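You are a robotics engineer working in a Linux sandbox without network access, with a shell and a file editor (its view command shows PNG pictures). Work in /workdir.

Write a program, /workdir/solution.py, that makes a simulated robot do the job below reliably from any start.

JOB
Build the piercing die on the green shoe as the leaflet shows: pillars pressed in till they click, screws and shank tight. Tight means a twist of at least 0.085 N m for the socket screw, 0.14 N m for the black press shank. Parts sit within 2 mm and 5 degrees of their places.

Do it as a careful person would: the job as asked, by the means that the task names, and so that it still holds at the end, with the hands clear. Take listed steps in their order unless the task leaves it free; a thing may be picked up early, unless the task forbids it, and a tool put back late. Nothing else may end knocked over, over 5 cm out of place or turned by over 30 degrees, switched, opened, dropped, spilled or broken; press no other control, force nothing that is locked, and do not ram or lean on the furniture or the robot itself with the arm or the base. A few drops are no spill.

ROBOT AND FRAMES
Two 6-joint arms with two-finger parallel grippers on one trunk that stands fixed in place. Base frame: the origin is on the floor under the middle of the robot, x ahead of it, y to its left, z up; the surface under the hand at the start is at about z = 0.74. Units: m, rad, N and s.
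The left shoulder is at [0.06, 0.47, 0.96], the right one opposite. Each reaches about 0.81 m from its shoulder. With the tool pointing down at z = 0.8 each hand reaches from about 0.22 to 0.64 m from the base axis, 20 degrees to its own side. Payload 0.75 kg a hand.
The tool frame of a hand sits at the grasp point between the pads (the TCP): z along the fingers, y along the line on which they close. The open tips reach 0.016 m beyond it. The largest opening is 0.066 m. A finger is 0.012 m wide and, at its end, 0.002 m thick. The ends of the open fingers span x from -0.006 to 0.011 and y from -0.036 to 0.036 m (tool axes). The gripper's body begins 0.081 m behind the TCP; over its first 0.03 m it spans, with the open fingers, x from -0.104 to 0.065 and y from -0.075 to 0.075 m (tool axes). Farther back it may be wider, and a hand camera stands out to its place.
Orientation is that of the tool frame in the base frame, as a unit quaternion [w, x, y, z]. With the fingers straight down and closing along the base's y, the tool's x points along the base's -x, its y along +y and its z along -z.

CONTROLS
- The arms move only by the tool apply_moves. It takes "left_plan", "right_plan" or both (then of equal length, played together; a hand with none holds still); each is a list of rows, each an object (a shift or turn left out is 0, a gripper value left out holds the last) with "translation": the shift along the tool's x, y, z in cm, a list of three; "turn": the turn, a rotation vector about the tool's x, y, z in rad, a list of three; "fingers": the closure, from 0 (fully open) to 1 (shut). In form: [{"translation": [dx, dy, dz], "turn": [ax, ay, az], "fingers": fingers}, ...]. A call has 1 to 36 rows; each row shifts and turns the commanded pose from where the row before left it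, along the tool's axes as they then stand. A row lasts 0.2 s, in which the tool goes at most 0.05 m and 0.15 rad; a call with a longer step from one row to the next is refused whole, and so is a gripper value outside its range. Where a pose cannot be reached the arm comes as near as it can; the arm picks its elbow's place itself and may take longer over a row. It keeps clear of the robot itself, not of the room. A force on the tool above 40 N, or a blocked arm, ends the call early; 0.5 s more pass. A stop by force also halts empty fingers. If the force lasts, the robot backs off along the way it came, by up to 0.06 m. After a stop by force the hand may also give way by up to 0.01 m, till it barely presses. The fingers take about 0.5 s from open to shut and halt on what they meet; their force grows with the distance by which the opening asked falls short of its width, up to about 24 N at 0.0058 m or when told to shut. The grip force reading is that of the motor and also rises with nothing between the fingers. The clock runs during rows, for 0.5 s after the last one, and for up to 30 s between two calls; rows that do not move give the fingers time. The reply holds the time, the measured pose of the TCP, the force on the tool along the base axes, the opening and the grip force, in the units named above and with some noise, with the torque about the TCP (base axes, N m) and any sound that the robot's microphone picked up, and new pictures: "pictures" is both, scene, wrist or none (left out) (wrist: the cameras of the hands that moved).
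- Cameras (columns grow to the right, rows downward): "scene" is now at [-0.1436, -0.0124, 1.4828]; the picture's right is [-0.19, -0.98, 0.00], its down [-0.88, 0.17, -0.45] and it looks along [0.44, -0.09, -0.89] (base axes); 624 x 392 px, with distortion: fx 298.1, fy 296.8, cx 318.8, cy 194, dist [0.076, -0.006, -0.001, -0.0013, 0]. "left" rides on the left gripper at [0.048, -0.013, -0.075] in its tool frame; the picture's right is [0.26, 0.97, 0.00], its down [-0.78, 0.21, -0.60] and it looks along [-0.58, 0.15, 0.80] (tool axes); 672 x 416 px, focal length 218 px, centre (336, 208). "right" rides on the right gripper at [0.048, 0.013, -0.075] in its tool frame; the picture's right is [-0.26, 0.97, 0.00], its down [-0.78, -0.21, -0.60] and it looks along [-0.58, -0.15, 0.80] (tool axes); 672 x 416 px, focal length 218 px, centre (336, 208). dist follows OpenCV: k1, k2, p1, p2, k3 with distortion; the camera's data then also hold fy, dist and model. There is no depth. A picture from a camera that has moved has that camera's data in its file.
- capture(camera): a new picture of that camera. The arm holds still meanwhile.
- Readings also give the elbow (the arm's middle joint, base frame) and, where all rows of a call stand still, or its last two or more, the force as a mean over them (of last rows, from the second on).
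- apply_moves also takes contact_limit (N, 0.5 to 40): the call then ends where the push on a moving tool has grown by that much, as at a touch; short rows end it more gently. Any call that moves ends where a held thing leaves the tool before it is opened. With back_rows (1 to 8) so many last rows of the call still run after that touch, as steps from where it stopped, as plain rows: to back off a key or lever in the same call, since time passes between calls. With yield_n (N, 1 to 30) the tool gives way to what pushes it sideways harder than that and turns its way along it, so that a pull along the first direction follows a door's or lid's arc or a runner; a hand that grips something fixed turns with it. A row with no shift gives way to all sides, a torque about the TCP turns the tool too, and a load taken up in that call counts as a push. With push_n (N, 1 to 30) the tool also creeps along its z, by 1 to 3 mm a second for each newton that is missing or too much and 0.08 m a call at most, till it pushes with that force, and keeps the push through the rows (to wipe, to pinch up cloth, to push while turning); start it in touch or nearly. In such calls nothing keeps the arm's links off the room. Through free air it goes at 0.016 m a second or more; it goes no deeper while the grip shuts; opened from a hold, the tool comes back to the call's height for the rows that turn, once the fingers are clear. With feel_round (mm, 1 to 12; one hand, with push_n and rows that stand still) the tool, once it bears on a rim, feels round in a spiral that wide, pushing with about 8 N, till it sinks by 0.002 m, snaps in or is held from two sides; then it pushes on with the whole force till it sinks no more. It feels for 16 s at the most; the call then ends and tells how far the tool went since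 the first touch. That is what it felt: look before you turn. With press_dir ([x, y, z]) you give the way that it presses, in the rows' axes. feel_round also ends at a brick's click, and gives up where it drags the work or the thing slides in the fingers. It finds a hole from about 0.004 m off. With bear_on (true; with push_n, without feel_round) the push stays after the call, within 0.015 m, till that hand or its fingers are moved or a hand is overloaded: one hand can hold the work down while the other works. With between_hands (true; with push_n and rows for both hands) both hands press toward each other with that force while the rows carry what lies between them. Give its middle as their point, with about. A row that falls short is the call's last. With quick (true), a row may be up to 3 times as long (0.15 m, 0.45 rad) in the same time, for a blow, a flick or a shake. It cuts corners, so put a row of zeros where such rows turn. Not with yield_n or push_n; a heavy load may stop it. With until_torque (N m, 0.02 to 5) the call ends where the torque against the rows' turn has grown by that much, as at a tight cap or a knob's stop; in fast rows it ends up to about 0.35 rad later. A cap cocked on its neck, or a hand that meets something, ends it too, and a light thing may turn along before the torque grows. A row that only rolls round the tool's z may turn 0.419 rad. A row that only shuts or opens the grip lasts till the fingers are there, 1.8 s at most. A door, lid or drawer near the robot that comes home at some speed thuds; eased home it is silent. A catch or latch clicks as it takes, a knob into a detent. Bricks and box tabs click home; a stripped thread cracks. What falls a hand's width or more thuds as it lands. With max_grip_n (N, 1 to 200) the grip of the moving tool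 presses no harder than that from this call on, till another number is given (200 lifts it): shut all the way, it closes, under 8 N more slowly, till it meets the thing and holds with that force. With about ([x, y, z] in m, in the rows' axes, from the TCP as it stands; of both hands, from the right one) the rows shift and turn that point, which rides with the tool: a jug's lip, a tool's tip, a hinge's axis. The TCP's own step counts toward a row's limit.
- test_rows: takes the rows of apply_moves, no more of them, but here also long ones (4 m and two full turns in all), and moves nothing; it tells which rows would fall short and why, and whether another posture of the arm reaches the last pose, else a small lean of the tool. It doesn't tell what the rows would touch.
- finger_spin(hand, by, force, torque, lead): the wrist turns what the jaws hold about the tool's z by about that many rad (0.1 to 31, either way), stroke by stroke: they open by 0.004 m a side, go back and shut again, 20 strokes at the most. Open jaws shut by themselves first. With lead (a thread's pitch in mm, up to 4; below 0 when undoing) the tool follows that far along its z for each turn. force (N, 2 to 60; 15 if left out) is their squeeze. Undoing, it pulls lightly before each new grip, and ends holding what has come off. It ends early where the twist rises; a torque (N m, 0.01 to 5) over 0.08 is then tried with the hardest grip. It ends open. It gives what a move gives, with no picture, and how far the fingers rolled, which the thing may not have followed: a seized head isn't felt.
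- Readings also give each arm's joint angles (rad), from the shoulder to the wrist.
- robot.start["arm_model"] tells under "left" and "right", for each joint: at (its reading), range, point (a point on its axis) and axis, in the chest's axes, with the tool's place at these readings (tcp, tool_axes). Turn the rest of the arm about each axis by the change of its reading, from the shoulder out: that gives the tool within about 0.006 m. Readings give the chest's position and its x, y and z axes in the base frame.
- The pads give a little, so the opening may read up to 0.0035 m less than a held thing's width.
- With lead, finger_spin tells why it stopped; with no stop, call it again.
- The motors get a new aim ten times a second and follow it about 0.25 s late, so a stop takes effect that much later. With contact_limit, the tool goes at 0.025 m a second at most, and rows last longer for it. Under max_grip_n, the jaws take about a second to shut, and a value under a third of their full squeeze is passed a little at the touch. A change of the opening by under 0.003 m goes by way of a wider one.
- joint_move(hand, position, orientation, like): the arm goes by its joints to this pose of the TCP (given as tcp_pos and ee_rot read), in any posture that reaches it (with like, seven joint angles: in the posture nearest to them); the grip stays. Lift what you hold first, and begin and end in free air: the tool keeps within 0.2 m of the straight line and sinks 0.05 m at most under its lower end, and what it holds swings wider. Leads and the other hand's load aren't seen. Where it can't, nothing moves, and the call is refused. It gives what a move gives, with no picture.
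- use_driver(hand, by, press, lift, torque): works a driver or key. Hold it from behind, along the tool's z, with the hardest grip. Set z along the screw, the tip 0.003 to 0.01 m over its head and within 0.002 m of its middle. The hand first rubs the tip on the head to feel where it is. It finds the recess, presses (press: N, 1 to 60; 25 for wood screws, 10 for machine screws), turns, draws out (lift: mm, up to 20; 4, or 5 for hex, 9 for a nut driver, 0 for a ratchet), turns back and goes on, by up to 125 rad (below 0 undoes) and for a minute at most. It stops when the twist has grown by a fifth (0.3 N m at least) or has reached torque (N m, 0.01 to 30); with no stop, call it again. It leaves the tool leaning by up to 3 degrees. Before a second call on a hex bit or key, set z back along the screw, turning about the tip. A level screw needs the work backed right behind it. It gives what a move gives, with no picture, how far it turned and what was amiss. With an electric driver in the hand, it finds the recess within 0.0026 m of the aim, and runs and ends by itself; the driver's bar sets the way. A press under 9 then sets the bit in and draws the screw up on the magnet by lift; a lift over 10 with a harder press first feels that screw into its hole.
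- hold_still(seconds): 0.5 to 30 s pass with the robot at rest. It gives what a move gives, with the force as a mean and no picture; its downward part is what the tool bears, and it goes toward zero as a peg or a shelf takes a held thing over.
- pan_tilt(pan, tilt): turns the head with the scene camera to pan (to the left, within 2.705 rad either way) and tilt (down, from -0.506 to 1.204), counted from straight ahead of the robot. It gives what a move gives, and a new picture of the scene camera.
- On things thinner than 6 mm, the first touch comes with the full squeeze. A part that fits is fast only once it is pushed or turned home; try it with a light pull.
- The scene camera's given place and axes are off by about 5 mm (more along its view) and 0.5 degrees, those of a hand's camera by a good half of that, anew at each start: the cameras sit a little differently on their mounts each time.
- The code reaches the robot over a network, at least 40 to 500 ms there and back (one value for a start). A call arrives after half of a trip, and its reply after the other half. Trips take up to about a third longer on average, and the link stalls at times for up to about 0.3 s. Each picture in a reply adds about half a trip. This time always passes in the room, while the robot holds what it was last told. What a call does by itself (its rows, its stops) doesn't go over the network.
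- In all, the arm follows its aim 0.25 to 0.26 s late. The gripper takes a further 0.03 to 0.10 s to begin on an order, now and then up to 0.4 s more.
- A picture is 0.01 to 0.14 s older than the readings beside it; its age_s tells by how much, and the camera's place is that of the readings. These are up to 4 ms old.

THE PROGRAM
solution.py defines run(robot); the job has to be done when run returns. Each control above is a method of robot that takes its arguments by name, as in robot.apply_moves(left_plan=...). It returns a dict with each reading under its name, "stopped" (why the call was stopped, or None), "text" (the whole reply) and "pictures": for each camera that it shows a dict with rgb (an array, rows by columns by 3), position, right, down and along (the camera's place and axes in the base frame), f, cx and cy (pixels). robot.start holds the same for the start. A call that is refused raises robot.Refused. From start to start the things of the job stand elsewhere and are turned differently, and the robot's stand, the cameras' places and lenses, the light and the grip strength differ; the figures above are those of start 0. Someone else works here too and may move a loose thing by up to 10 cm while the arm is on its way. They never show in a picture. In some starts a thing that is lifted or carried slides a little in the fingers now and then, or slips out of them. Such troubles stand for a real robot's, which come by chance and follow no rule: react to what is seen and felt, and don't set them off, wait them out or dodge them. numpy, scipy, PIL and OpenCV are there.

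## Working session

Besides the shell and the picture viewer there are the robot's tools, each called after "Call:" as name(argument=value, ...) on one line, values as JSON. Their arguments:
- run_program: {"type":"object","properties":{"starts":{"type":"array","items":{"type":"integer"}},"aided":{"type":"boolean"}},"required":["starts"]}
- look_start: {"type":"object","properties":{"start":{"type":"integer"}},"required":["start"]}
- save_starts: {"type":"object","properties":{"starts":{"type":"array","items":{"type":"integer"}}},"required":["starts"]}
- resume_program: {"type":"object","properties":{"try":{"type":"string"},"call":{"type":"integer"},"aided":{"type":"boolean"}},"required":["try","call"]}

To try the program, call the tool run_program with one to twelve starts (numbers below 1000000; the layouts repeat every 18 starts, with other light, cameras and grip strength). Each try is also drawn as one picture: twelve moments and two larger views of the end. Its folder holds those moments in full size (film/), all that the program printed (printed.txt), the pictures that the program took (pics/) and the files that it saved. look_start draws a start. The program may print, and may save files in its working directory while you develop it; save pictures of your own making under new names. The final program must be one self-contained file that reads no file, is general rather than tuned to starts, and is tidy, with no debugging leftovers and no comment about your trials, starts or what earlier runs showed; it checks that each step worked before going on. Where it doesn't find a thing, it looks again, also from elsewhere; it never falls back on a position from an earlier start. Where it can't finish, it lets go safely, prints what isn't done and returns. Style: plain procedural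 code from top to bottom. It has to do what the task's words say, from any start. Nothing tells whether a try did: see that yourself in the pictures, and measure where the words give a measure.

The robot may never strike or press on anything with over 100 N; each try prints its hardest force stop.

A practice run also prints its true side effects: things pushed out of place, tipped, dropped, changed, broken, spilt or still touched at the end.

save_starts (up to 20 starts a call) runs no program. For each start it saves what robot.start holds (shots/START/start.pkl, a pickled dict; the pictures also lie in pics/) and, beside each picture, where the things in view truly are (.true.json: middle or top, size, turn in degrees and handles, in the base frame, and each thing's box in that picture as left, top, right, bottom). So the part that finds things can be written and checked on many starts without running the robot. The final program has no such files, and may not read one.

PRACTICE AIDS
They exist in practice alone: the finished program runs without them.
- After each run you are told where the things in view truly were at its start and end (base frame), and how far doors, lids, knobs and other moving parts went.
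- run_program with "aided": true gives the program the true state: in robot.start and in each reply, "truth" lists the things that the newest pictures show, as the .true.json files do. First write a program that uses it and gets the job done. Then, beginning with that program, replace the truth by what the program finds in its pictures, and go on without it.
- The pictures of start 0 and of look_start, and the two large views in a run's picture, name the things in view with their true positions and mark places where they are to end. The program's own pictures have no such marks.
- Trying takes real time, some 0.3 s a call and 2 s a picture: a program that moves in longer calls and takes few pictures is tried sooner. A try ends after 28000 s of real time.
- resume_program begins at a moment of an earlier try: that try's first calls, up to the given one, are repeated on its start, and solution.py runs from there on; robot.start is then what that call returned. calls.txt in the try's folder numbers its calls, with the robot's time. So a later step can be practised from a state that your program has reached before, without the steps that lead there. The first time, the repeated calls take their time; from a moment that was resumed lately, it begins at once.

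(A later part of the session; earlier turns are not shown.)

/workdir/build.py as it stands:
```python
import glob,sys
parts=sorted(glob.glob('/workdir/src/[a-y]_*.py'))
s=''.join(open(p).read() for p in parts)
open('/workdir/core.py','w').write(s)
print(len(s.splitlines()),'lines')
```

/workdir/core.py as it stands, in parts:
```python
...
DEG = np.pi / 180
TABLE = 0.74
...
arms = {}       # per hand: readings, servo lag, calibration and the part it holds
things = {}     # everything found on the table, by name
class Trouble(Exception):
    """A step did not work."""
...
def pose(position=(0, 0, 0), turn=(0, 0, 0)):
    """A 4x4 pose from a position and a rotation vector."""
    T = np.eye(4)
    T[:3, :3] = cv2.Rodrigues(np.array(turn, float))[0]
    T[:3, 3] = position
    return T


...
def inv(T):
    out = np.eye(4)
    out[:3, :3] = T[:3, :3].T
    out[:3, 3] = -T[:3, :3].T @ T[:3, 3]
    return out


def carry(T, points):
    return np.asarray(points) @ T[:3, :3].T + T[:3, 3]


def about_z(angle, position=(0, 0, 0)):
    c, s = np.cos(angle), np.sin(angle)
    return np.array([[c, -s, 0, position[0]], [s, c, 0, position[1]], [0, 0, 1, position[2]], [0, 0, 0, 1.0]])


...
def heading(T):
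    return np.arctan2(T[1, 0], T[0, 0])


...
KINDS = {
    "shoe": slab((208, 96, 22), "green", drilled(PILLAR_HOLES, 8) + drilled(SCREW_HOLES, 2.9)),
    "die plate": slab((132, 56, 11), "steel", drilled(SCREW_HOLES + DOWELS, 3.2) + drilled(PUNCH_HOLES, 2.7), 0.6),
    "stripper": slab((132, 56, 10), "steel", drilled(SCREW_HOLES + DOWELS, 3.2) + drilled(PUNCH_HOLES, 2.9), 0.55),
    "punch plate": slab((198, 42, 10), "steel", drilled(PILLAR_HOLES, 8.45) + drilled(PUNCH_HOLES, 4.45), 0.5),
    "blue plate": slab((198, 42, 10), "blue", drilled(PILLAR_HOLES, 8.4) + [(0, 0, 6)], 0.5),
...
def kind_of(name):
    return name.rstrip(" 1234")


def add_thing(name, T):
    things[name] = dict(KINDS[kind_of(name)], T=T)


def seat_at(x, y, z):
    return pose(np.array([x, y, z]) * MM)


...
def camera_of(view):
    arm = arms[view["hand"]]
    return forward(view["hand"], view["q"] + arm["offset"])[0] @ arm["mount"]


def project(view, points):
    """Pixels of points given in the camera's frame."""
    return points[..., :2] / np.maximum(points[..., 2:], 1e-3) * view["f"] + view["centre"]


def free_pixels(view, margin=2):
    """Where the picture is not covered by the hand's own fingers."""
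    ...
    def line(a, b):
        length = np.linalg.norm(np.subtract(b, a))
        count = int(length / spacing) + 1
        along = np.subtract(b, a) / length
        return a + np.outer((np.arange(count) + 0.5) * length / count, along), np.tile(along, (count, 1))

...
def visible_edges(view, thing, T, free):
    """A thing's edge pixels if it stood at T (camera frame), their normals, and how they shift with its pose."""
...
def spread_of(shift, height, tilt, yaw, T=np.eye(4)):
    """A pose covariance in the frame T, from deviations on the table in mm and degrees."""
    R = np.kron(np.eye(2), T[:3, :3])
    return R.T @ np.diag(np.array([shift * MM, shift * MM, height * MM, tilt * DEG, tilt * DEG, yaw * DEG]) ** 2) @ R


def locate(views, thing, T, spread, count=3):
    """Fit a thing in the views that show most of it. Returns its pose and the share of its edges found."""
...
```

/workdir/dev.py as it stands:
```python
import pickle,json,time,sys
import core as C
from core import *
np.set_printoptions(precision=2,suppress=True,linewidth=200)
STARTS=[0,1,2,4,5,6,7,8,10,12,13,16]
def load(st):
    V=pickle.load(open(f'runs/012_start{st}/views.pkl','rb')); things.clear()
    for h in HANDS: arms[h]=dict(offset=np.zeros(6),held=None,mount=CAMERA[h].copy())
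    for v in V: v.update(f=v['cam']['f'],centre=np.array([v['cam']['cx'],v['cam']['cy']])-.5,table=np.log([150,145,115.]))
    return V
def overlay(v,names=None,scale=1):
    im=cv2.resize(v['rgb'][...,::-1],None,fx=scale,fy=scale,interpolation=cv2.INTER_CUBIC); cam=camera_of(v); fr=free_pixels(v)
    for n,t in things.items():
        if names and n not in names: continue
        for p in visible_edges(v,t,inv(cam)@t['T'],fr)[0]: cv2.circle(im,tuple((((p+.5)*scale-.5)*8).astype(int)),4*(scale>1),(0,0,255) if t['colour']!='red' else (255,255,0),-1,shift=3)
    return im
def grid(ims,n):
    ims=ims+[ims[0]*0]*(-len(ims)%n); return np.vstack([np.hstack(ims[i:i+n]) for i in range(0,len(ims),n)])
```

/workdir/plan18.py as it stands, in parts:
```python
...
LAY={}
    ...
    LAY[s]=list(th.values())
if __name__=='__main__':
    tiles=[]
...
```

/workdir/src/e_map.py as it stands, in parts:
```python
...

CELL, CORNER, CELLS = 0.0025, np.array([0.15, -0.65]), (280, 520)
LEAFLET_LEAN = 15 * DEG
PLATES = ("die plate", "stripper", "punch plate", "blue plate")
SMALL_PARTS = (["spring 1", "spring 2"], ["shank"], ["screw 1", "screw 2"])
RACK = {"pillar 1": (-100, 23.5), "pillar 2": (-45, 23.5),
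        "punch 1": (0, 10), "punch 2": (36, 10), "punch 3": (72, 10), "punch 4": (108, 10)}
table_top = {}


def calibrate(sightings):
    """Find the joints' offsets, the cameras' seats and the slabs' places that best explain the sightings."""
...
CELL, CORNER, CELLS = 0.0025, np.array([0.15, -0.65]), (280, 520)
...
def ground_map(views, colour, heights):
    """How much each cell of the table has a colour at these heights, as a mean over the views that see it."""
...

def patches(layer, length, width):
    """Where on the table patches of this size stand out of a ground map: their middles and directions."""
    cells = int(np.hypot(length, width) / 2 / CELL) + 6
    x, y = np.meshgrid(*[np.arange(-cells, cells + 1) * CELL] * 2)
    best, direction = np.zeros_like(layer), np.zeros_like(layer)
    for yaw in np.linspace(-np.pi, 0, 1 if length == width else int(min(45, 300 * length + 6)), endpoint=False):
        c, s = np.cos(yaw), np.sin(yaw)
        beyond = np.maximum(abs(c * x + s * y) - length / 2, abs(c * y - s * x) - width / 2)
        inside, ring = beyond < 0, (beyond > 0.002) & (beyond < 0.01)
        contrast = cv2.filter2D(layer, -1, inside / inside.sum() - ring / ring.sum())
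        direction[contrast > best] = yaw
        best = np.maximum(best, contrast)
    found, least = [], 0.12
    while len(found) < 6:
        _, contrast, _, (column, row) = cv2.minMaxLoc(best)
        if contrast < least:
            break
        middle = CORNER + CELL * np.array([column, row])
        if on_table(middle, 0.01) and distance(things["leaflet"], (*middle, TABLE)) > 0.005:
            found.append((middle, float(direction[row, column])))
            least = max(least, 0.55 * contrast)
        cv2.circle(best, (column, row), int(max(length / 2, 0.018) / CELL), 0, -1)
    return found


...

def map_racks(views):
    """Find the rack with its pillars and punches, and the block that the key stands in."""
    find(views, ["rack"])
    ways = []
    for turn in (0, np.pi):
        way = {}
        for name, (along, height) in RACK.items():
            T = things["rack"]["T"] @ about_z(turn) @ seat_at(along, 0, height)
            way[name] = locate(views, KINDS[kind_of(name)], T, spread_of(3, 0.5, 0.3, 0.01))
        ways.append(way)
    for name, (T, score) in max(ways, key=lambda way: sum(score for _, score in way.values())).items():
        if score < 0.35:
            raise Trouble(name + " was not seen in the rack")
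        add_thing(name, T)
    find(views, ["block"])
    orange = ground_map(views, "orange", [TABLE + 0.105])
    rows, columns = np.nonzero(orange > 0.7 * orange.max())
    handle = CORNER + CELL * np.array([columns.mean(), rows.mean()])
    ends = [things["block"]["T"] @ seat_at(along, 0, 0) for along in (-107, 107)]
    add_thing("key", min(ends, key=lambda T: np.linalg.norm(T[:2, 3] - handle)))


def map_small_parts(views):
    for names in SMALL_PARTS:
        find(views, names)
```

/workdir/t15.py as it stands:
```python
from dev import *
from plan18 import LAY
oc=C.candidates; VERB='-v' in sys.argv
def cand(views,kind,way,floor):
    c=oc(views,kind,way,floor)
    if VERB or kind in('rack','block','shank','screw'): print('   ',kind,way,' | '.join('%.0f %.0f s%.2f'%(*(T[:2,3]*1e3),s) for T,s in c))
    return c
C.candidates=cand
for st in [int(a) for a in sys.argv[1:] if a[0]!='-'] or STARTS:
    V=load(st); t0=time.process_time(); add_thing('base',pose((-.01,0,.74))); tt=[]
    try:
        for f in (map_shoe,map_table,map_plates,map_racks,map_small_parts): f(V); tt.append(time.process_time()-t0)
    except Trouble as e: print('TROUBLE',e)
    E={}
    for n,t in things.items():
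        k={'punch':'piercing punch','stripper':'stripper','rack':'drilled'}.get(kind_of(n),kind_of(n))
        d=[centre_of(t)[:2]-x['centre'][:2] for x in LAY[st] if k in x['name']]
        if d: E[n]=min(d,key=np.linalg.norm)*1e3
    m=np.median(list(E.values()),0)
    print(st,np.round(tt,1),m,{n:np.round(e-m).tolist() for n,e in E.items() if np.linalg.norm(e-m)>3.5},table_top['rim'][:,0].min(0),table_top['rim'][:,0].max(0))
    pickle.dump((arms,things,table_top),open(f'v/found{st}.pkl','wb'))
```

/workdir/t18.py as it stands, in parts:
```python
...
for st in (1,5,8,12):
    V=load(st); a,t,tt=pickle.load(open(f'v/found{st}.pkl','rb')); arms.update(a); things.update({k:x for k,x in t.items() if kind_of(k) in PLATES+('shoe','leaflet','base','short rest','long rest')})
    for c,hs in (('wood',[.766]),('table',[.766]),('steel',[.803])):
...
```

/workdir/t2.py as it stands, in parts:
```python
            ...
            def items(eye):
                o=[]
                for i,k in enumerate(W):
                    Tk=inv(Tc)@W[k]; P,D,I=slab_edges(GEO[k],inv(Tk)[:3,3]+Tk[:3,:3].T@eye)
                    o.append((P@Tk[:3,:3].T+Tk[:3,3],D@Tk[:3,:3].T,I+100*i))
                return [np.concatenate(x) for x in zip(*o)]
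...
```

```bash
cd /workdir; python - <<'EOF'
import re
s=open('src/e_map.py').read()
dup='''CELL, CORNER, CELLS = 0.0025, np.array([0.15, -0.65]), (280, 520)
LEAFLET_LEAN = 15 * DEG
PLATES = ("die plate", "stripper", "punch plate", "blue plate")
SMALL_PARTS = (["spring 1", "spring 2"], ["shank"], ["screw 1", "screw 2"])
RACK = {"pillar 1": (-100, 23.5), "pillar 2": (-45, 23.5),
        "punch 1": (0, 10), "punch 2": (36, 10), "punch 3": (72, 10), "punch 4": (108, 10)}
table_top = {}


'''
i=s.rindex(dup); s=s[:i]+s[i+len(dup):]
s=s.replace('''def patches(layer, length, width):
    """Where on the table patches of this size stand out of a ground map: their middles and directions."""
    cells = int(np.hypot(length, width) / 2 / CELL) + 6
''','''def patches(layer, length, width, row=(0,)):
    """Where on the table a patch of this size, or a row of them, stands out of a ground map: middles and directions."""
    span = length + np.ptp(row)
    cells = int(np.hypot(span, width) / 2 / CELL) + 6
''')
s=s.replace("1 if length == width else int(min(45, 300 * length + 6))","1 if span == width else int(min(45, 300 * span + 6))")
s=s.replace('''        beyond = np.maximum(abs(c * x + s * y) - length / 2, abs(c * y - s * x) - width / 2)
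''','''        along = np.min([abs(c * x + s * y - at) for at in row], 0)
        beyond = np.maximum(along - length / 2, abs(c * y - s * x) - width / 2)
''')
s=s.replace("int(max(length / 2, 0.018) / CELL)","int(max(span / 2, 0.018) / CELL)")
i=s.index('def map_racks'); j=s.index('def map_small_parts')
s=s[:i]+'''def map_rack(views):
    """Find the rack, with its pillars and punches, by the row of the punches' heads."""
    seats = {"rack": np.eye(4)} | {name: seat_at(along, 0, height) for name, (along, height) in RACK.items()}
    rack = dict(members=[dict(KINDS[kind_of(name)], seat=seat) for name, seat in seats.items()])
    rows = patches(ground_map(views, "steel", [TABLE + 0.063]), 0.011, 0.011, (-0.054, -0.018, 0.018, 0.054))
    guesses = [about_z(yaw + turn, (*middle, TABLE)) @ seat_at(-54, 0, 0) for middle, yaw in rows[:3] for turn in (0, np.pi)]
    found = [locate(views, rack, T, spread_of(3, 0.5, 0.2, 2)) for T in guesses]
    T, score = max(found, key=lambda entry: entry[1], default=(None, 0))
    if score < 0.45:
        raise Trouble("the rack was not seen")
    for name, seat in seats.items():
        add_thing(name, about_z(heading(T), (*T[:2, 3], TABLE)) @ seat)


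def map_block(views):
    """Find the hex key by its handle, and the block that runs from its foot."""
    handles = patches(ground_map(views, "orange", [TABLE + 0.108]), 0.06, 0.016)
    if not handles:
        raise Trouble("the hex key was not seen")
    bare = ground_map(views, "table", [TABLE + 0.02])
    spots = [[(x, y, 0) for x in np.linspace(-0.07, 0.06, 27) for y in (-aside, aside)] for aside in (0.008, 0.03)]

    def contrast(T):
        cells = np.clip((carry(T, spots)[..., :2] - CORNER) / CELL + 0.5, 0, np.array(CELLS) - 1).astype(int)
        inside, beside = bare[cells[..., 1], cells[..., 0]]
        return beside.mean() - inside.mean()

    add_thing("key", pose((*handles[0][0], TABLE)))
    T = max((things["key"]["T"] @ about_z(yaw) @ seat_at(-107, 0, 0) for yaw in np.arange(0, 2 * np.pi, 0.03)), key=contrast)
    add_thing("block", locate(views, KINDS["block"], T, spread_of(4, 0.5, 0.2, 3))[0])


'''+s[j:]
open('src/e_map.py','w').write(s.rstrip('\n')+'\n\n\n')
t=open('t15.py').read().replace('map_racks,','map_rack,map_block,')
t=t.replace("C.candidates=cand","""C.candidates=cand
ol=C.locate
def loc(views,thing,T,*a):
    r=ol(views,thing,T,*a)
    if 'members' in thing or thing is KINDS['block']: print('    loc',T[:2,3]*1e3,'%.0f'%(heading(T)/DEG),r[0][:2,3]*1e3,'%.0f'%(heading(r[0])/DEG),'%.2f'%r[1])
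    return r
C.locate=loc""")
open('t15.py','w').write(t)
EOF
python build.py; (python t15.py 0 1 2 4 5 6 > v/o1.txt 2>&1 &  python t15.py 7 8 10 12 13 16 > v/o2.txt 2>&1; wait); cat v/o1.txt v/o2.txt | cut -c1-250
```

```text
948 lines
    loc [523.25 293.32] -110 [524.22 293.66] -108 0.71
    loc [486.75 191.68] 70 [488.94 191.  ] 71 0.42
    loc [541.81 362.07] -105 [541.81 362.07] -105 0.39
    loc [513.19 257.93] 75 [513.22 259.57] 73 0.47
    loc [499.31 224.57] -105 [500.74 224.95] -109 0.47
    loc [470.69 120.43] 75 [470.69 120.43] 75 0.27
    loc [ 453.06 -291.3 ] -97 [ 460.92 -284.98] -101 0.79
    shank upright 548 -77 s0.77
    screw upright 513 125 s0.82 | 485 -153 s0.80 | 308 277 s0.20
0 [ 8.3 10.3 43.4 54.4 57.9 66. ] [-3.45 -0.76] {} [ 0.19 -0.63] [0.71 0.58]
    loc [565.69 269.57] -75 [564.71 270.52] -75 0.73
    loc [594.31 165.43] 105 [593.34 165.31] 105 0.49
    loc [ 573.07 -221.19] -71 [ 575.11 -209.88] -76 0.79
    shank upright 293 -159 s0.91 | 715 142 s0.47 | 701 206 s0.46 | 720 242 s0.45 | 702 -75 s0.00 | 325 -70 s0.22
    screw upright 466 152 s0.83 | 325 -69 s0.85
1 [ 8.2 10.4 41.6 46.  49.1 58.5] [-3.82  0.16] {} [ 0.24 -0.63] [0.75 0.58]
    loc [555.28 325.51] -101 [555.7  324.73] -103 0.63
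    loc [534.72 219.49] 79 [534.72 219.49] 79 0.36
    loc [ 556.1  -187.18] -80 [ 567.52 -182.79] -90 0.73
    shank upright 735 166 s0.46 | 425 73 s0.33 | 742 -50 s0.00 | 720 233 s0.45 | 734 269 s0.50 | 742 75 s0.00
    shank lying 778 74 s0.00 | 762 26 s0.00 | 755 -28 s0.00 | 755 -77 s0.00 | 763 52 s0.00 | 762 3 s0.00 | 430 338 s0.43 | 381 322 s0.38 | 769 176 s0.38 | 753 128 s0.39 | 761 36 s0.00 | 809 29 s0.00
    shank upside down 735 167 s0.40 | 425 73 s0.37 | 742 -50 s0.00 | 720 234 s0.46 | 735 270 s0.35 | 742 75 s0.00
TROUBLE not seen: shank
2 [ 6.7  8.3 39.3 44.2 46.6] [2.48 0.58] {} [ 0.23 -0.57] [0.8  0.63]
    loc [600.43 171.46] -88 [602.28 172.18] -89 0.66
    loc [604.57  63.54] 92 [604.57  63.54] 92 0.41
    loc [ 567.44 -338.74] -83 [ 571.79 -328.18] -89 0.80
    shank upright 520 -428 s0.85 | 513 -416 s0.31
    screw upright 323 -250 s0.77 | 510 -319 s0.78
4 [ 6.4  8.1 39.6 43.7 46.2 52.4] [1.83 4.29] {'punch 1': [-2.0, 37.0], 'punch 3': [-1.0, -35.0], 'shank': [4.0, -1.0]} [ 0.24 -0.65] [0.79 0.49]
    loc [609.2  252.44] -61 [611.27 253.56] -64 0.68
    loc [660.8  157.56] 119 [661.63 158.01] 119 0.49
    loc [ 623.47 -298.06] -92 [ 614.91 -289.61] -91 0.84
    shank upright 700 -333 s0.70
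    screw upright 686 -164 s0.78 | 556 -399 s0.73
5 [ 4.8  5.9 30.2 33.1 34.9 39.2] [ 3.27 -7.13] {'punch plate': [-4.0, 2.0], 'die plate': [3.0, 4.0], 'pillar 1': [5.0, 1.0], 'pillar 2': [4.0, 0.0], 'spring 1': [-3.0, 4.0], 'shank': [-4.0, -2.0], 'screw 2': [-131.0, -236.0]} [ 0.28 -0.65] [0.83 0.5
    loc [503.19 269.57] -75 [503.38 269.6 ] -75 0.66
    loc [531.81 165.43] 105 [531.81 165.43] 105 0.40
    loc [ 492.44 -311.24] -83 [ 495.82 -297.76] -88 0.68
    shank upright 214 -278 s0.80 | 470 -198 s0.24
    screw upright 480 118 s0.78 | 474 -200 s0.74
6 [ 4.8  6.  27.2 30.2 32.4 36.8] [-8.62  3.41] {'block': [-9.0, -567.0], 'screw 1': [10.0, 316.0], 'screw 2': [3.0, -1.0]} [ 0.18 -0.65] [0.73 0.53]
    loc [503.69 288.64] -97 [503.16 288.78] -97 0.66
    loc [491.31 181.36] 83 [491.31 181.36] 83 0.40
    loc [504.57 361.46] -92 [504.57 361.46] -92 0.34
    loc [500.43 253.54] 88 [499.36 252.62] 84 0.40
    loc [ 447.05 -240.54] -88 [ 451.14 -232.52] -93 0.74
    shank upright 488 -22 s0.74
    screw upright 461 -76 s0.69 | 255 -145 s0.39 | 523 -335 s0.81 | 298 -300 s0.36
7 [ 7.   9.  41.  49.5 52.7 61.3] [3.66 2.64] {'screw 1': [4.0, -1.0]} [ 0.17 -0.57] [0.7  0.63]
    loc [636.81 402.07] -105 [636.42 402.48] -106 0.61
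    loc [608.19 297.93] 75 [608.19 297.93] 75 0.40
    loc [647.78 473.01] -101 [647.78 473.01] -101 0.40
    loc [627.22 366.99] 79 [627.22 366.99] 79 0.41
    loc [665.64 -78.41] -85 [661.64 -75.65] -88 0.85
    shank upright 559 -129 s0.76 | 520 -128 s0.30
    screw upright 339 -164 s0.59 | 634 65 s0.71
    screw lying 821 34 s0.00 | 789 21 s0.00 | 776 -427 s0.18 | 809 -433 s0.19 | 796 -31 s0.00 | 789 -64 s0.00 | 332 -155 s0.27 | 357 -182 s0.35 | 754 -416 s0.13 | 786 -429 s0.13 | 468 294 s0.25 | 468 261 s0.28
    screw upside down 339 -164 s0.50
8 [ 7.   8.9 44.2 51.5 54.3 69.9] [ 2.21 -1.27] {} [ 0.28 -0.52] [0.82 0.65]
    loc [611.19 281.14] -97 [611.03 281.73] -96 0.72
    loc [598.81 173.86] 83 [598.81 173.86] 83 0.40
    loc [ 657.76 -258.  ] -90 [ 650.63 -249.56] -90 0.83
    shank upright 347 -319 s0.92
    screw upright 477 51 s0.81 | 437 38 s0.81
10 [ 6.5  8.  39.8 44.2 46.7 52.8] [ 0.72 -2.75] {} [ 0.29 -0.62] [0.85 0.58]
    loc [541.19 266.14] -97 [541.98 265.9 ] -99 0.68
    loc [528.81 158.86] 83 [525.86 158.49] 82 0.40
    loc [548.69 338.64] -97 [548.69 338.64] -97 0.39
    loc [536.31 231.36] 83 [537.37 230.53] 82 0.40
    loc [ 541.1  -204.68] -80 [ 542.57 -198.48] -85 0.91
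    shank upright 584 -154 s0.41 | 600 -152 s0.43 | 208 2 s0.29 | 480 -235 s0.31 | 232 285 s0.32 | 462 -160 s0.29
    shank lying 629 -150 s0.77 | 572 -163 s0.69
    screw upright 483 -237 s0.84 | 465 -161 s0.80 | 278 303 s0.34 | 298 -167 s0.48
12 [ 6.9  8.7 38.1 44.7 47.7 57.9] [1.34 1.24] {'shank': [9.0, 2.0]} [ 0.19 -0.62] [0.72 0.58]
    loc [502.93 271.46] -88 [505.51 273.77] -89 0.67
    loc [507.07 163.54] 92 [507.07 163.54] 92 0.40
    loc [493.81 343.64] -83 [493.81 343.64] -83 0.35
    loc [506.19 236.36] 97 [506.19 236.36] 97 0.36
    loc [ 505.64 -240.91] -85 [ 511.28 -236.57] -90 0.78
    shank upright 552 29 s0.75
    screw upright 581 -145 s0.68 | 328 -144 s0.48 | 258 322 s0.32 | 660 -229 s0.75 | 274 328 s0.31 | 302 -305 s0.28
13 [ 4.7  5.7 29.7 35.2 37.2 42.5] [-1.58 -2.36] {} [ 0.19 -0.62] [0.75 0.58]
    loc [597.78 310.51] -101 [599.24 309.97] -103 0.72
    loc [577.22 204.49] 79 [577.22 204.49] 79 0.39
    loc [ 741.16 -328.37] -4 [ 741.16 -328.37] -4 0.36
    loc [ 848.84 -336.63] 176 [ 850.96 -322.45] 175 0.68
    loc [ 648.74 -274.24] -99 [ 648.26 -266.86] -101 0.91
    shank upright 322 -193 s0.90
    screw upright 343 -135 s0.75 | 379 -12 s0.77
16 [ 4.9  6.2 29.1 33.4 35.3 39.9] [-0.88 -2.1 ] {} [ 0.28 -0.62] [0.82 0.57]
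```

```bash
cd /workdir; cat > t19.py <<'EOF'
from dev import *
def crops(st,p,half=.06,n=8,names=None,size=200):
    V=load(st); a,t,tt=pickle.load(open(f'v/found{st}.pkl','rb')); arms.update(a); things.update(t); out=[]
    for k,v in enumerate(V):
        c=carry(inv(camera_of(v)),p); px=project(v,c)
        if c[2]>.03 and (px>5).all() and (px<[667,370]).all() and free_pixels(v)[int(px[1]),int(px[0])]: out.append((np.linalg.norm(c),k,px,half*v['f']/c[2]))
    ims=[]
    for d,k,px,h in sorted(out)[:n]:
        s=size/2/h; M=np.array([[s,0,size/2-s*px[0]],[0,s,size/2-s*px[1]]]); im=cv2.warpAffine(V[k]['rgb'][...,::-1],M,(size,size),flags=cv2.INTER_CUBIC)
        for nme in names or []:
            for q in visible_edges(V[k],things[nme],inv(camera_of(V[k]))@things[nme]['T'],free_pixels(V[k]))[0]: cv2.circle(im,tuple((M@[*q,1]).astype(int)),1,(0,0,255),-1)
        cv2.putText(im,f'{k} {d:.2f}',(2,12),0,.4,(0,255,255)); ims.append(im)
    return ims+[ims[0]*0]*(n-len(ims))
if __name__=='__main__':
    cv2.imwrite('v/a.png',grid(crops(2,(.6,-.3,.78),.09)+crops(12,(.597,-.155,.752),.05)+crops(12,(.597,-.155,.752),.05,names=['shank'])+crops(8,(.339,-.164,.76),.04),8))
EOF
rm -f v/a.png; python t19.py
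```

```text
(no output)
```

View /workdir/v/a.png

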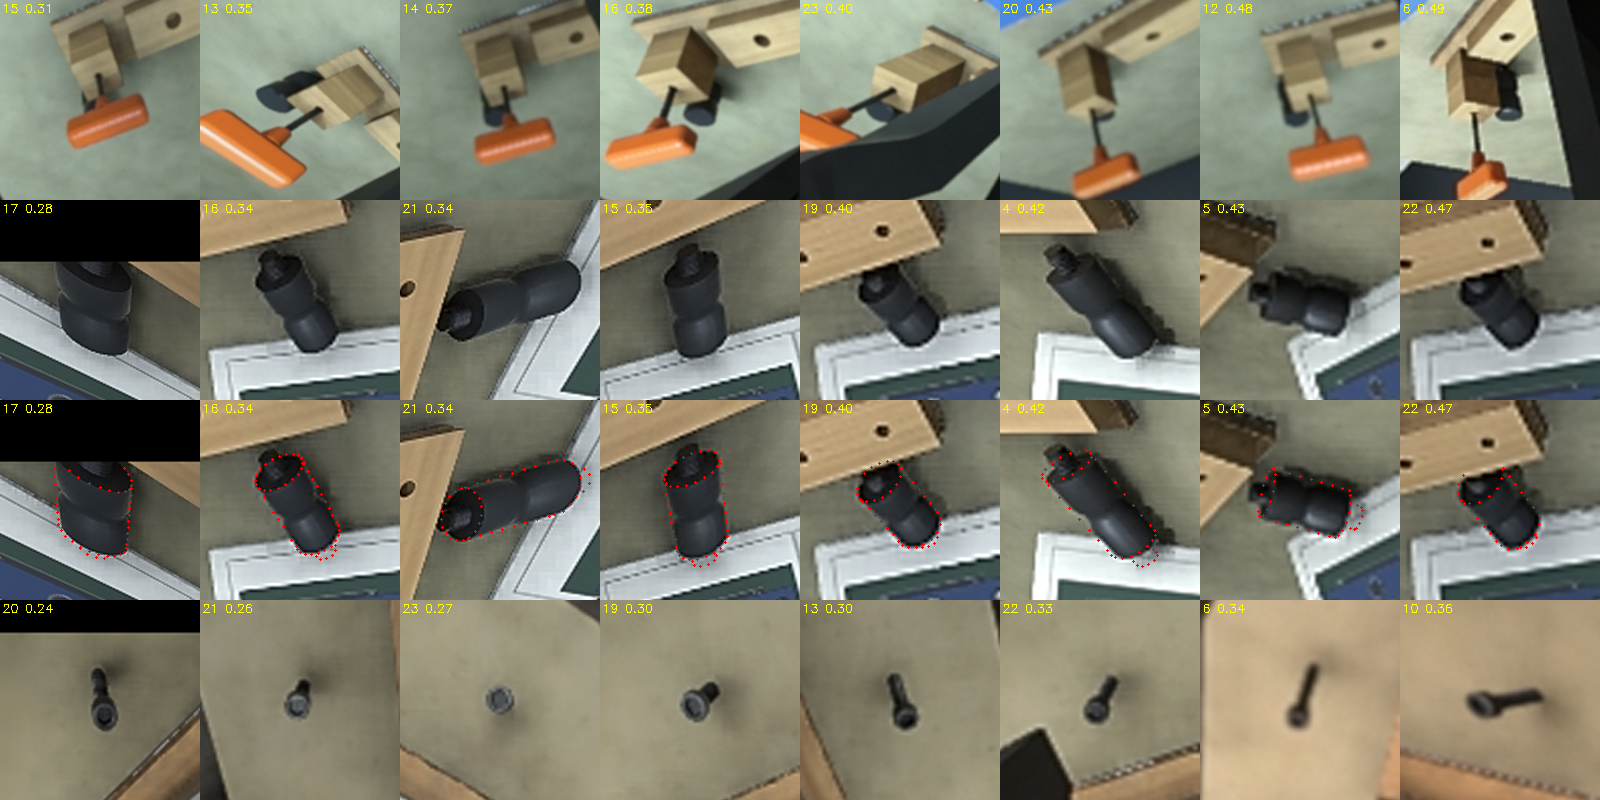

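```bash
cd /workdir; python - <<'EOF'
from plan18 import LAY
import json,glob
names={}
for s in range(18):
    for t in LAY[s]:
        names.setdefault(t['name'],[]).append((s,t))
for n,l in names.items(): print(n,len(l),l[0][1]['size'],l[0][1].get('foot_top_z'))
for n in names:
    if 'key' in n or 'block' in n or 'post' in n:
        for s,t in names[n]: print(s,{k:v for k,v in t.items() if k!='box'})
print([ (s,t['size'],t['centre'],t['yaw'],t.get('tilt')) for s,t in names['black press shank']])
EOF
ls runs/012_start2; cat runs/012_start2/printed.txt | head -30
```

```text
bright die plate 18 [0.132, 0.056, 0.011] [0.76, 0.771]
black stripper plate 18 [0.132, 0.056, 0.01] [0.76, 0.77]
red die spring 36 [0.026, 0.026, 0.046] [0.74, 0.786]
piercing punch 66 [0.013, 0.013, 0.054] [0.75, 0.804]
grey punch plate 18 [0.198, 0.042, 0.01] [0.76, 0.77]
blue pressure plate 18 [0.198, 0.042, 0.01] [0.76, 0.77]
guide pillar 36 [0.024, 0.024, 0.11] [0.763, 0.874]
socket screw 32 [0.01, 0.01, 0.034] [0.74, 0.774]
black press shank 18 [0.025, 0.025, 0.05] [0.74, 0.789]
green die shoe 8 [0.208, 0.096, 0.044] [0.74, 0.784]
plate rest 10 [0.092, 0.16, 0.02] [0.74, 0.76]
drilled block 2 [0.25, 0.044, 0.041] [0.74, 0.781]
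steel wire length 2 [0.25, 0.005, 0.005] [0.764, 0.769]
wire rest 2 [0.2, 0.034, 0.027] [0.74, 0.766]
knurled thumb nut 2 [0.028, 0.028, 0.015] [0.74, 0.755]
3 {'name': 'drilled block', 'centre': [0.543, 0.322, 0.76], 'size': [0.25, 0.044, 0.041], 'yaw': -100.0, 'tilt': 0, 'foot_top_z': [0.74, 0.781]}
6 {'name': 'drilled block', 'centre': [0.513, 0.266, 0.76], 'size': [0.25, 0.044, 0.041], 'yaw': -75.0, 'tilt': 0, 'foot_top_z': [0.74, 0.781]}
[(0, [0.025, 0.025, 0.05], [0.553, -0.076, 0.765], 129.0, 0), (1, [0.025, 0.025, 0.05], [0.298, -0.16, 0.765], -83.0, 0), (2, [0.025, 0.025, 0.05], [0.609, -0.308, 0.765], 8.0, 0), (3, [0.025, 0.025, 0.05], [0.463, -0.24, 0.765], 149.0, 0), (4, [0.025, 0.025, 0.05], [0.514, -0.432, 0.765], -96.0, 0), (5, [0.025, 0.025, 0.05], [0.701, -0.324, 0.765], -41.0, 0), (6, [0.025, 0.025, 0.05], [0.221, -0.28, 0.765], 11.0, 0), (7, [0.025, 0.025, 0.05], [0.483, -0.025, 0.765], 31.0, 0), (8, [0.025, 0.025, 0.05], [0.56, -0.128, 0.765], 102.0, 0), (9, [0.025, 0.025, 0.05], [0.521, -0.188, 0.765], 173.0, 0), (10, [0.025, 0.025, 0.05], [0.348, -0.316, 0.765], 151.0, 0), (11, [0.025, 0.025, 0.05], [0.223, -0.294, 0.765], 59.0, 0), (12, [0.025, 0.025, 0.05], [0.595, -0.158, 0.753], -77.0, 90), (13, [0.025, 0.025, 0.05], [0.554, 0.033, 0.765], 66.0, 0), (14, [0.025, 0.025, 0.05], [0.304, -0.233, 0.765], 40.0, 0), (15, [0.025, 0.025, 0.05], [0.556, -0.43, 0.765], -47.0, 0), (16, [0.025, 0.025, 0.05], [0.323, -0.191, 0.765], -126.0, 0), (17, [0.025, 0.025, 0.05], [0.562, -0.257, 0.765], -136.0, 0)]
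calls.txt
film
film.png
out.txt
pics
printed.txt
solution.py
views.pkl
```

```bash
cd /workdir; cat > t20.py <<'EOF'
from dev import *
def plane(V,ks,T,L=.06,W=.06,mpp=.0004):
    g=np.arange(-L,L,mpp); h=np.arange(-W,W,mpp); P=carry(T,np.stack([*np.meshgrid(g,-h),np.zeros((len(h),len(g)))],-1))
    ims=[cv2.remap(V[k]['rgb'][...,::-1],project(V[k],carry(inv(camera_of(V[k])),P)).astype(np.float32),None,cv2.INTER_CUBIC) for k in ks]
    im=np.mean(ims,0).astype(np.uint8)
    for x in range(0,300,25): cv2.line(im,(x,0),(x,14 if x==150 else 6),(0,0,255)); cv2.line(im,(0,x),(14 if x==150 else 6,x),(0,0,255))
    cv2.line(im,(145,150),(155,150),(255,0,0)); cv2.line(im,(150,145),(150,155),(255,0,0))
    return im
ims=[]
V=load(2); a,t,_=pickle.load(open('v/found2.pkl','rb')); arms.update(a); B=t['block']['T']
for z in (4,58,62,66,110): ims.append(plane(V,(15,16),B@seat_at(107,0,z)))
V=load(12); a,t,_=pickle.load(open('v/found12.pkl','rb')); arms.update(a); B=t['block']['T']
for z in (4,62,110): ims.append(plane(V,(15,16),B@seat_at(107,0,z)))
ims.append(plane(V,(4,),about_z(0,(.597,-.155,.7525)))); ims.append(plane(V,(21,),about_z(0,(.597,-.155,.7525))))
cv2.imwrite('v/a.png',grid(ims,5))
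EOF
rm -f v/a.png; python t20.py
```

```text
(no output)
```

View /workdir/v/a.png

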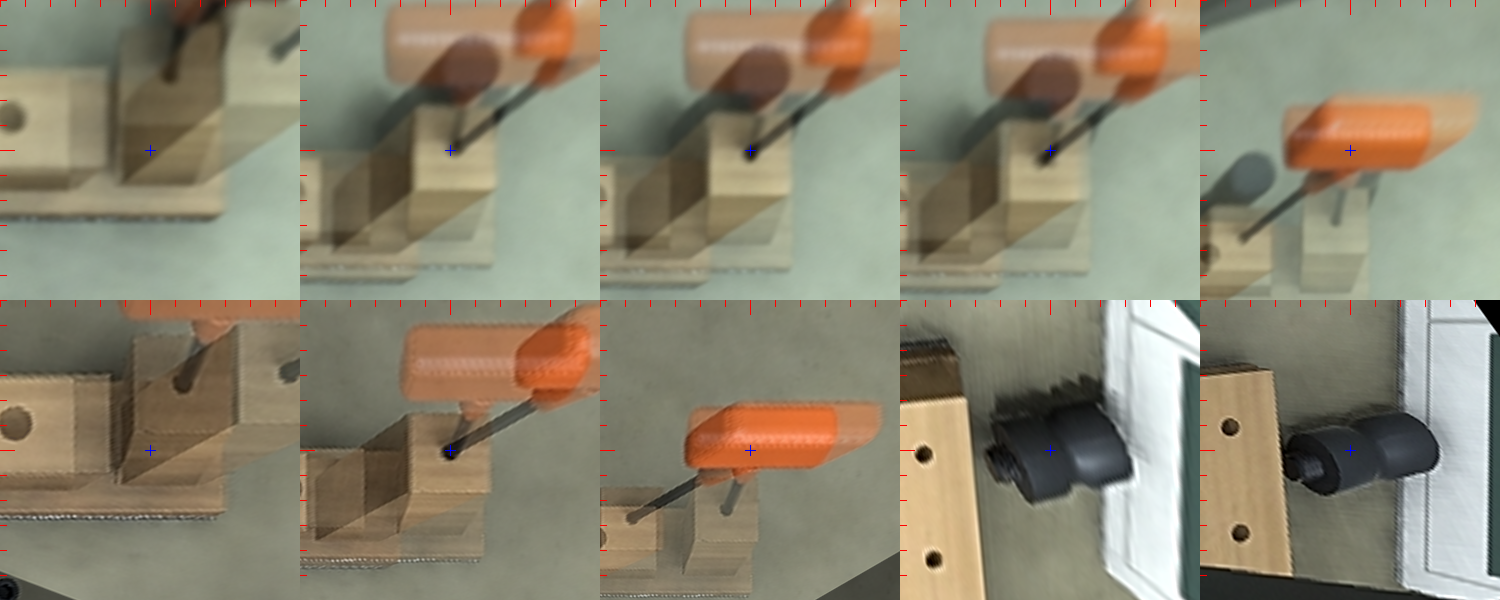

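```bash
cd /workdir; python - <<'EOF'
from plan18 import LAY
for s in range(18):
    for t in LAY[s]:
        if 'wire' in t['name'] or 'nut' in t['name']: print(s,{k:v for k,v in t.items()})
EOF
cat > t21.py <<'EOF'
from dev import *
V=load(12); a,t,_=pickle.load(open('v/found12.pkl','rb')); arms.update(a); things.update(t)
cv2.imwrite('v/a.png',grid([overlay(V[k],['leaflet','block','shoe'],1.2) for k in (5,17,4,18)],2))
EOF
rm -f v/a.png; python t21.py
```

```text
4 {'name': 'steel wire length', 'centre': [0.406, 0.805, 0.766], 'size': [0.25, 0.005, 0.005], 'yaw': -90.0, 'tilt': 11, 'foot_top_z': [0.764, 0.769]}
4 {'name': 'wire rest', 'centre': [0.406, 0.805, 0.753], 'size': [0.2, 0.034, 0.027], 'yaw': -90.0, 'tilt': 0, 'foot_top_z': [0.74, 0.766]}
4 {'name': 'knurled thumb nut', 'centre': [0.474, 0.855, 0.747], 'size': [0.028, 0.028, 0.015], 'yaw': -90.0, 'tilt': 0, 'foot_top_z': [0.74, 0.755]}
10 {'name': 'steel wire length', 'centre': [0.456, 0.905, 0.766], 'size': [0.25, 0.005, 0.005], 'yaw': -90.0, 'tilt': 11, 'foot_top_z': [0.764, 0.769]}
10 {'name': 'wire rest', 'centre': [0.456, 0.905, 0.753], 'size': [0.2, 0.034, 0.027], 'yaw': -90.0, 'tilt': 0, 'foot_top_z': [0.74, 0.766]}
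10 {'name': 'knurled thumb nut', 'centre': [0.524, 0.955, 0.747], 'size': [0.028, 0.028, 0.015], 'yaw': -90.0, 'tilt': 0, 'foot_top_z': [0.74, 0.755]}
```

View /workdir/v/a.png

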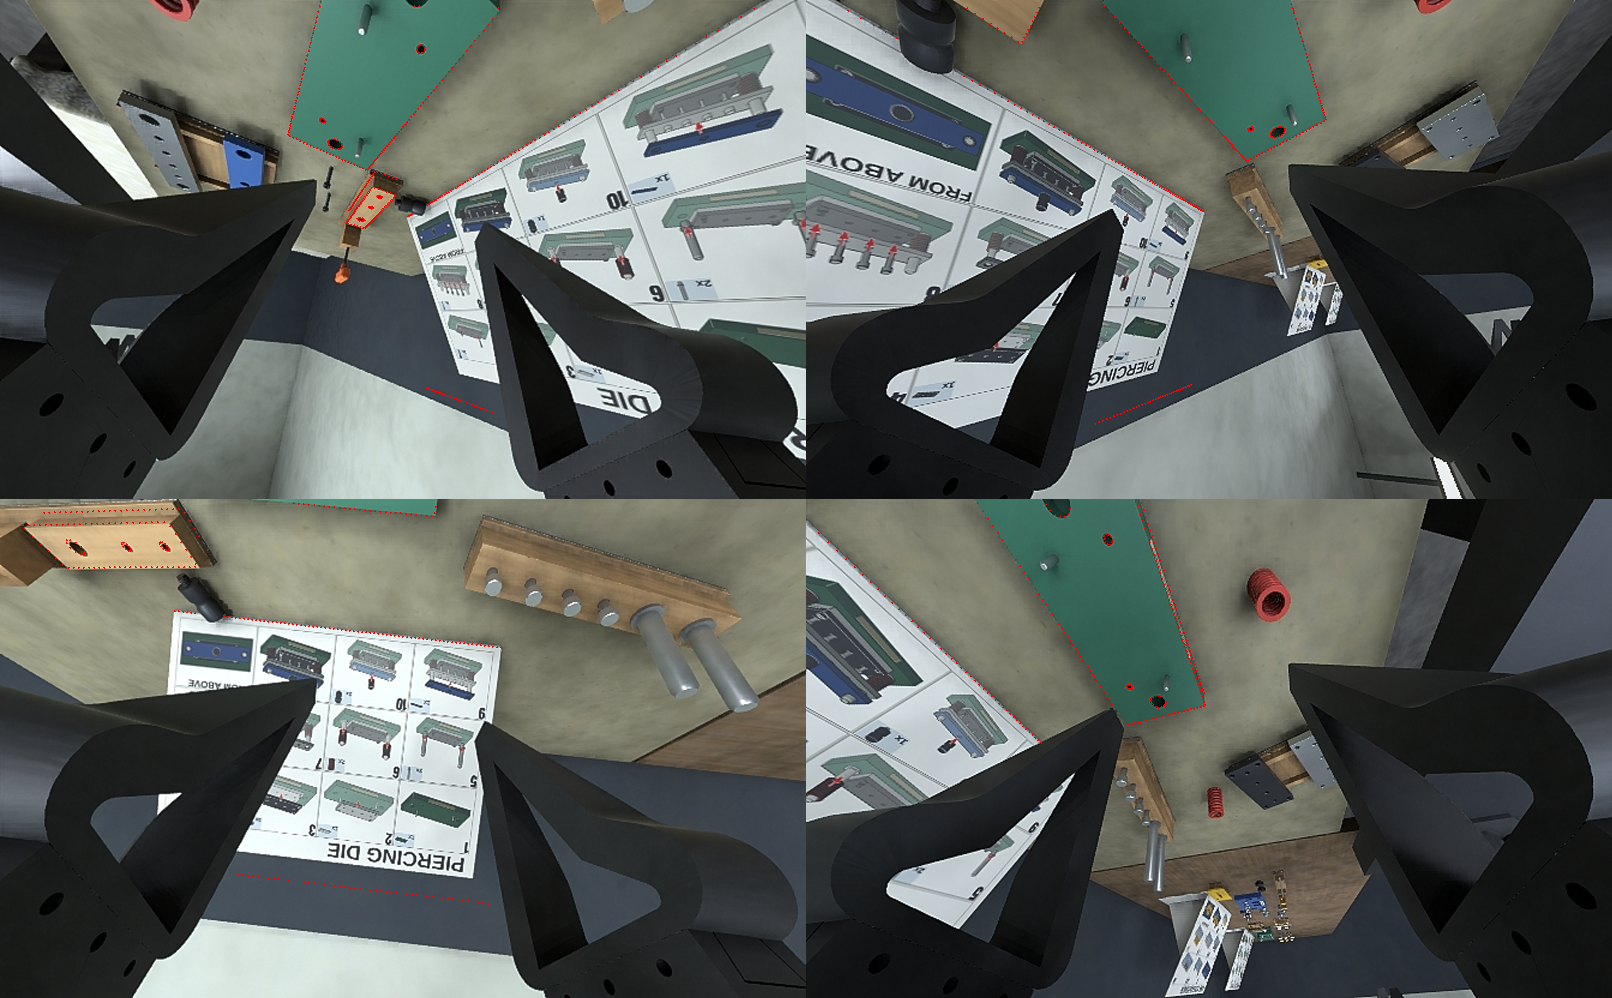

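```bash
cd /workdir; cat > t22.py <<'EOF'
from dev import *
V=load(12); a,t,_=pickle.load(open('v/found12.pkl','rb')); arms.update(a); things.update(t)
def tri(obs):
    A=np.zeros((3,3)); b=np.zeros(3)
    for k,px in obs:
        T=camera_of(V[k]); d=T[:3,:3]@np.r_[(np.array(px)-V[k]['centre'])/V[k]['f'],1]; d/=np.linalg.norm(d); P=np.eye(3)-np.outer(d,d); A+=P; b+=P@T[:3,3]
    return np.linalg.solve(A,b)
top=tri([(4,(395,316)),(17,(296,309))]); foot=tri([(4,(417.5,123)),(17,(331.7,176.7))]); d=top-foot
print(top,foot,np.linalg.norm(d),np.arctan2(np.hypot(*d[:2]),d[2])/DEG)
EOF
python t22.py
```

```text
[0.77 0.21 1.01] [0.63 0.21 0.74] 0.29622635260190067 28.41416020783595
```

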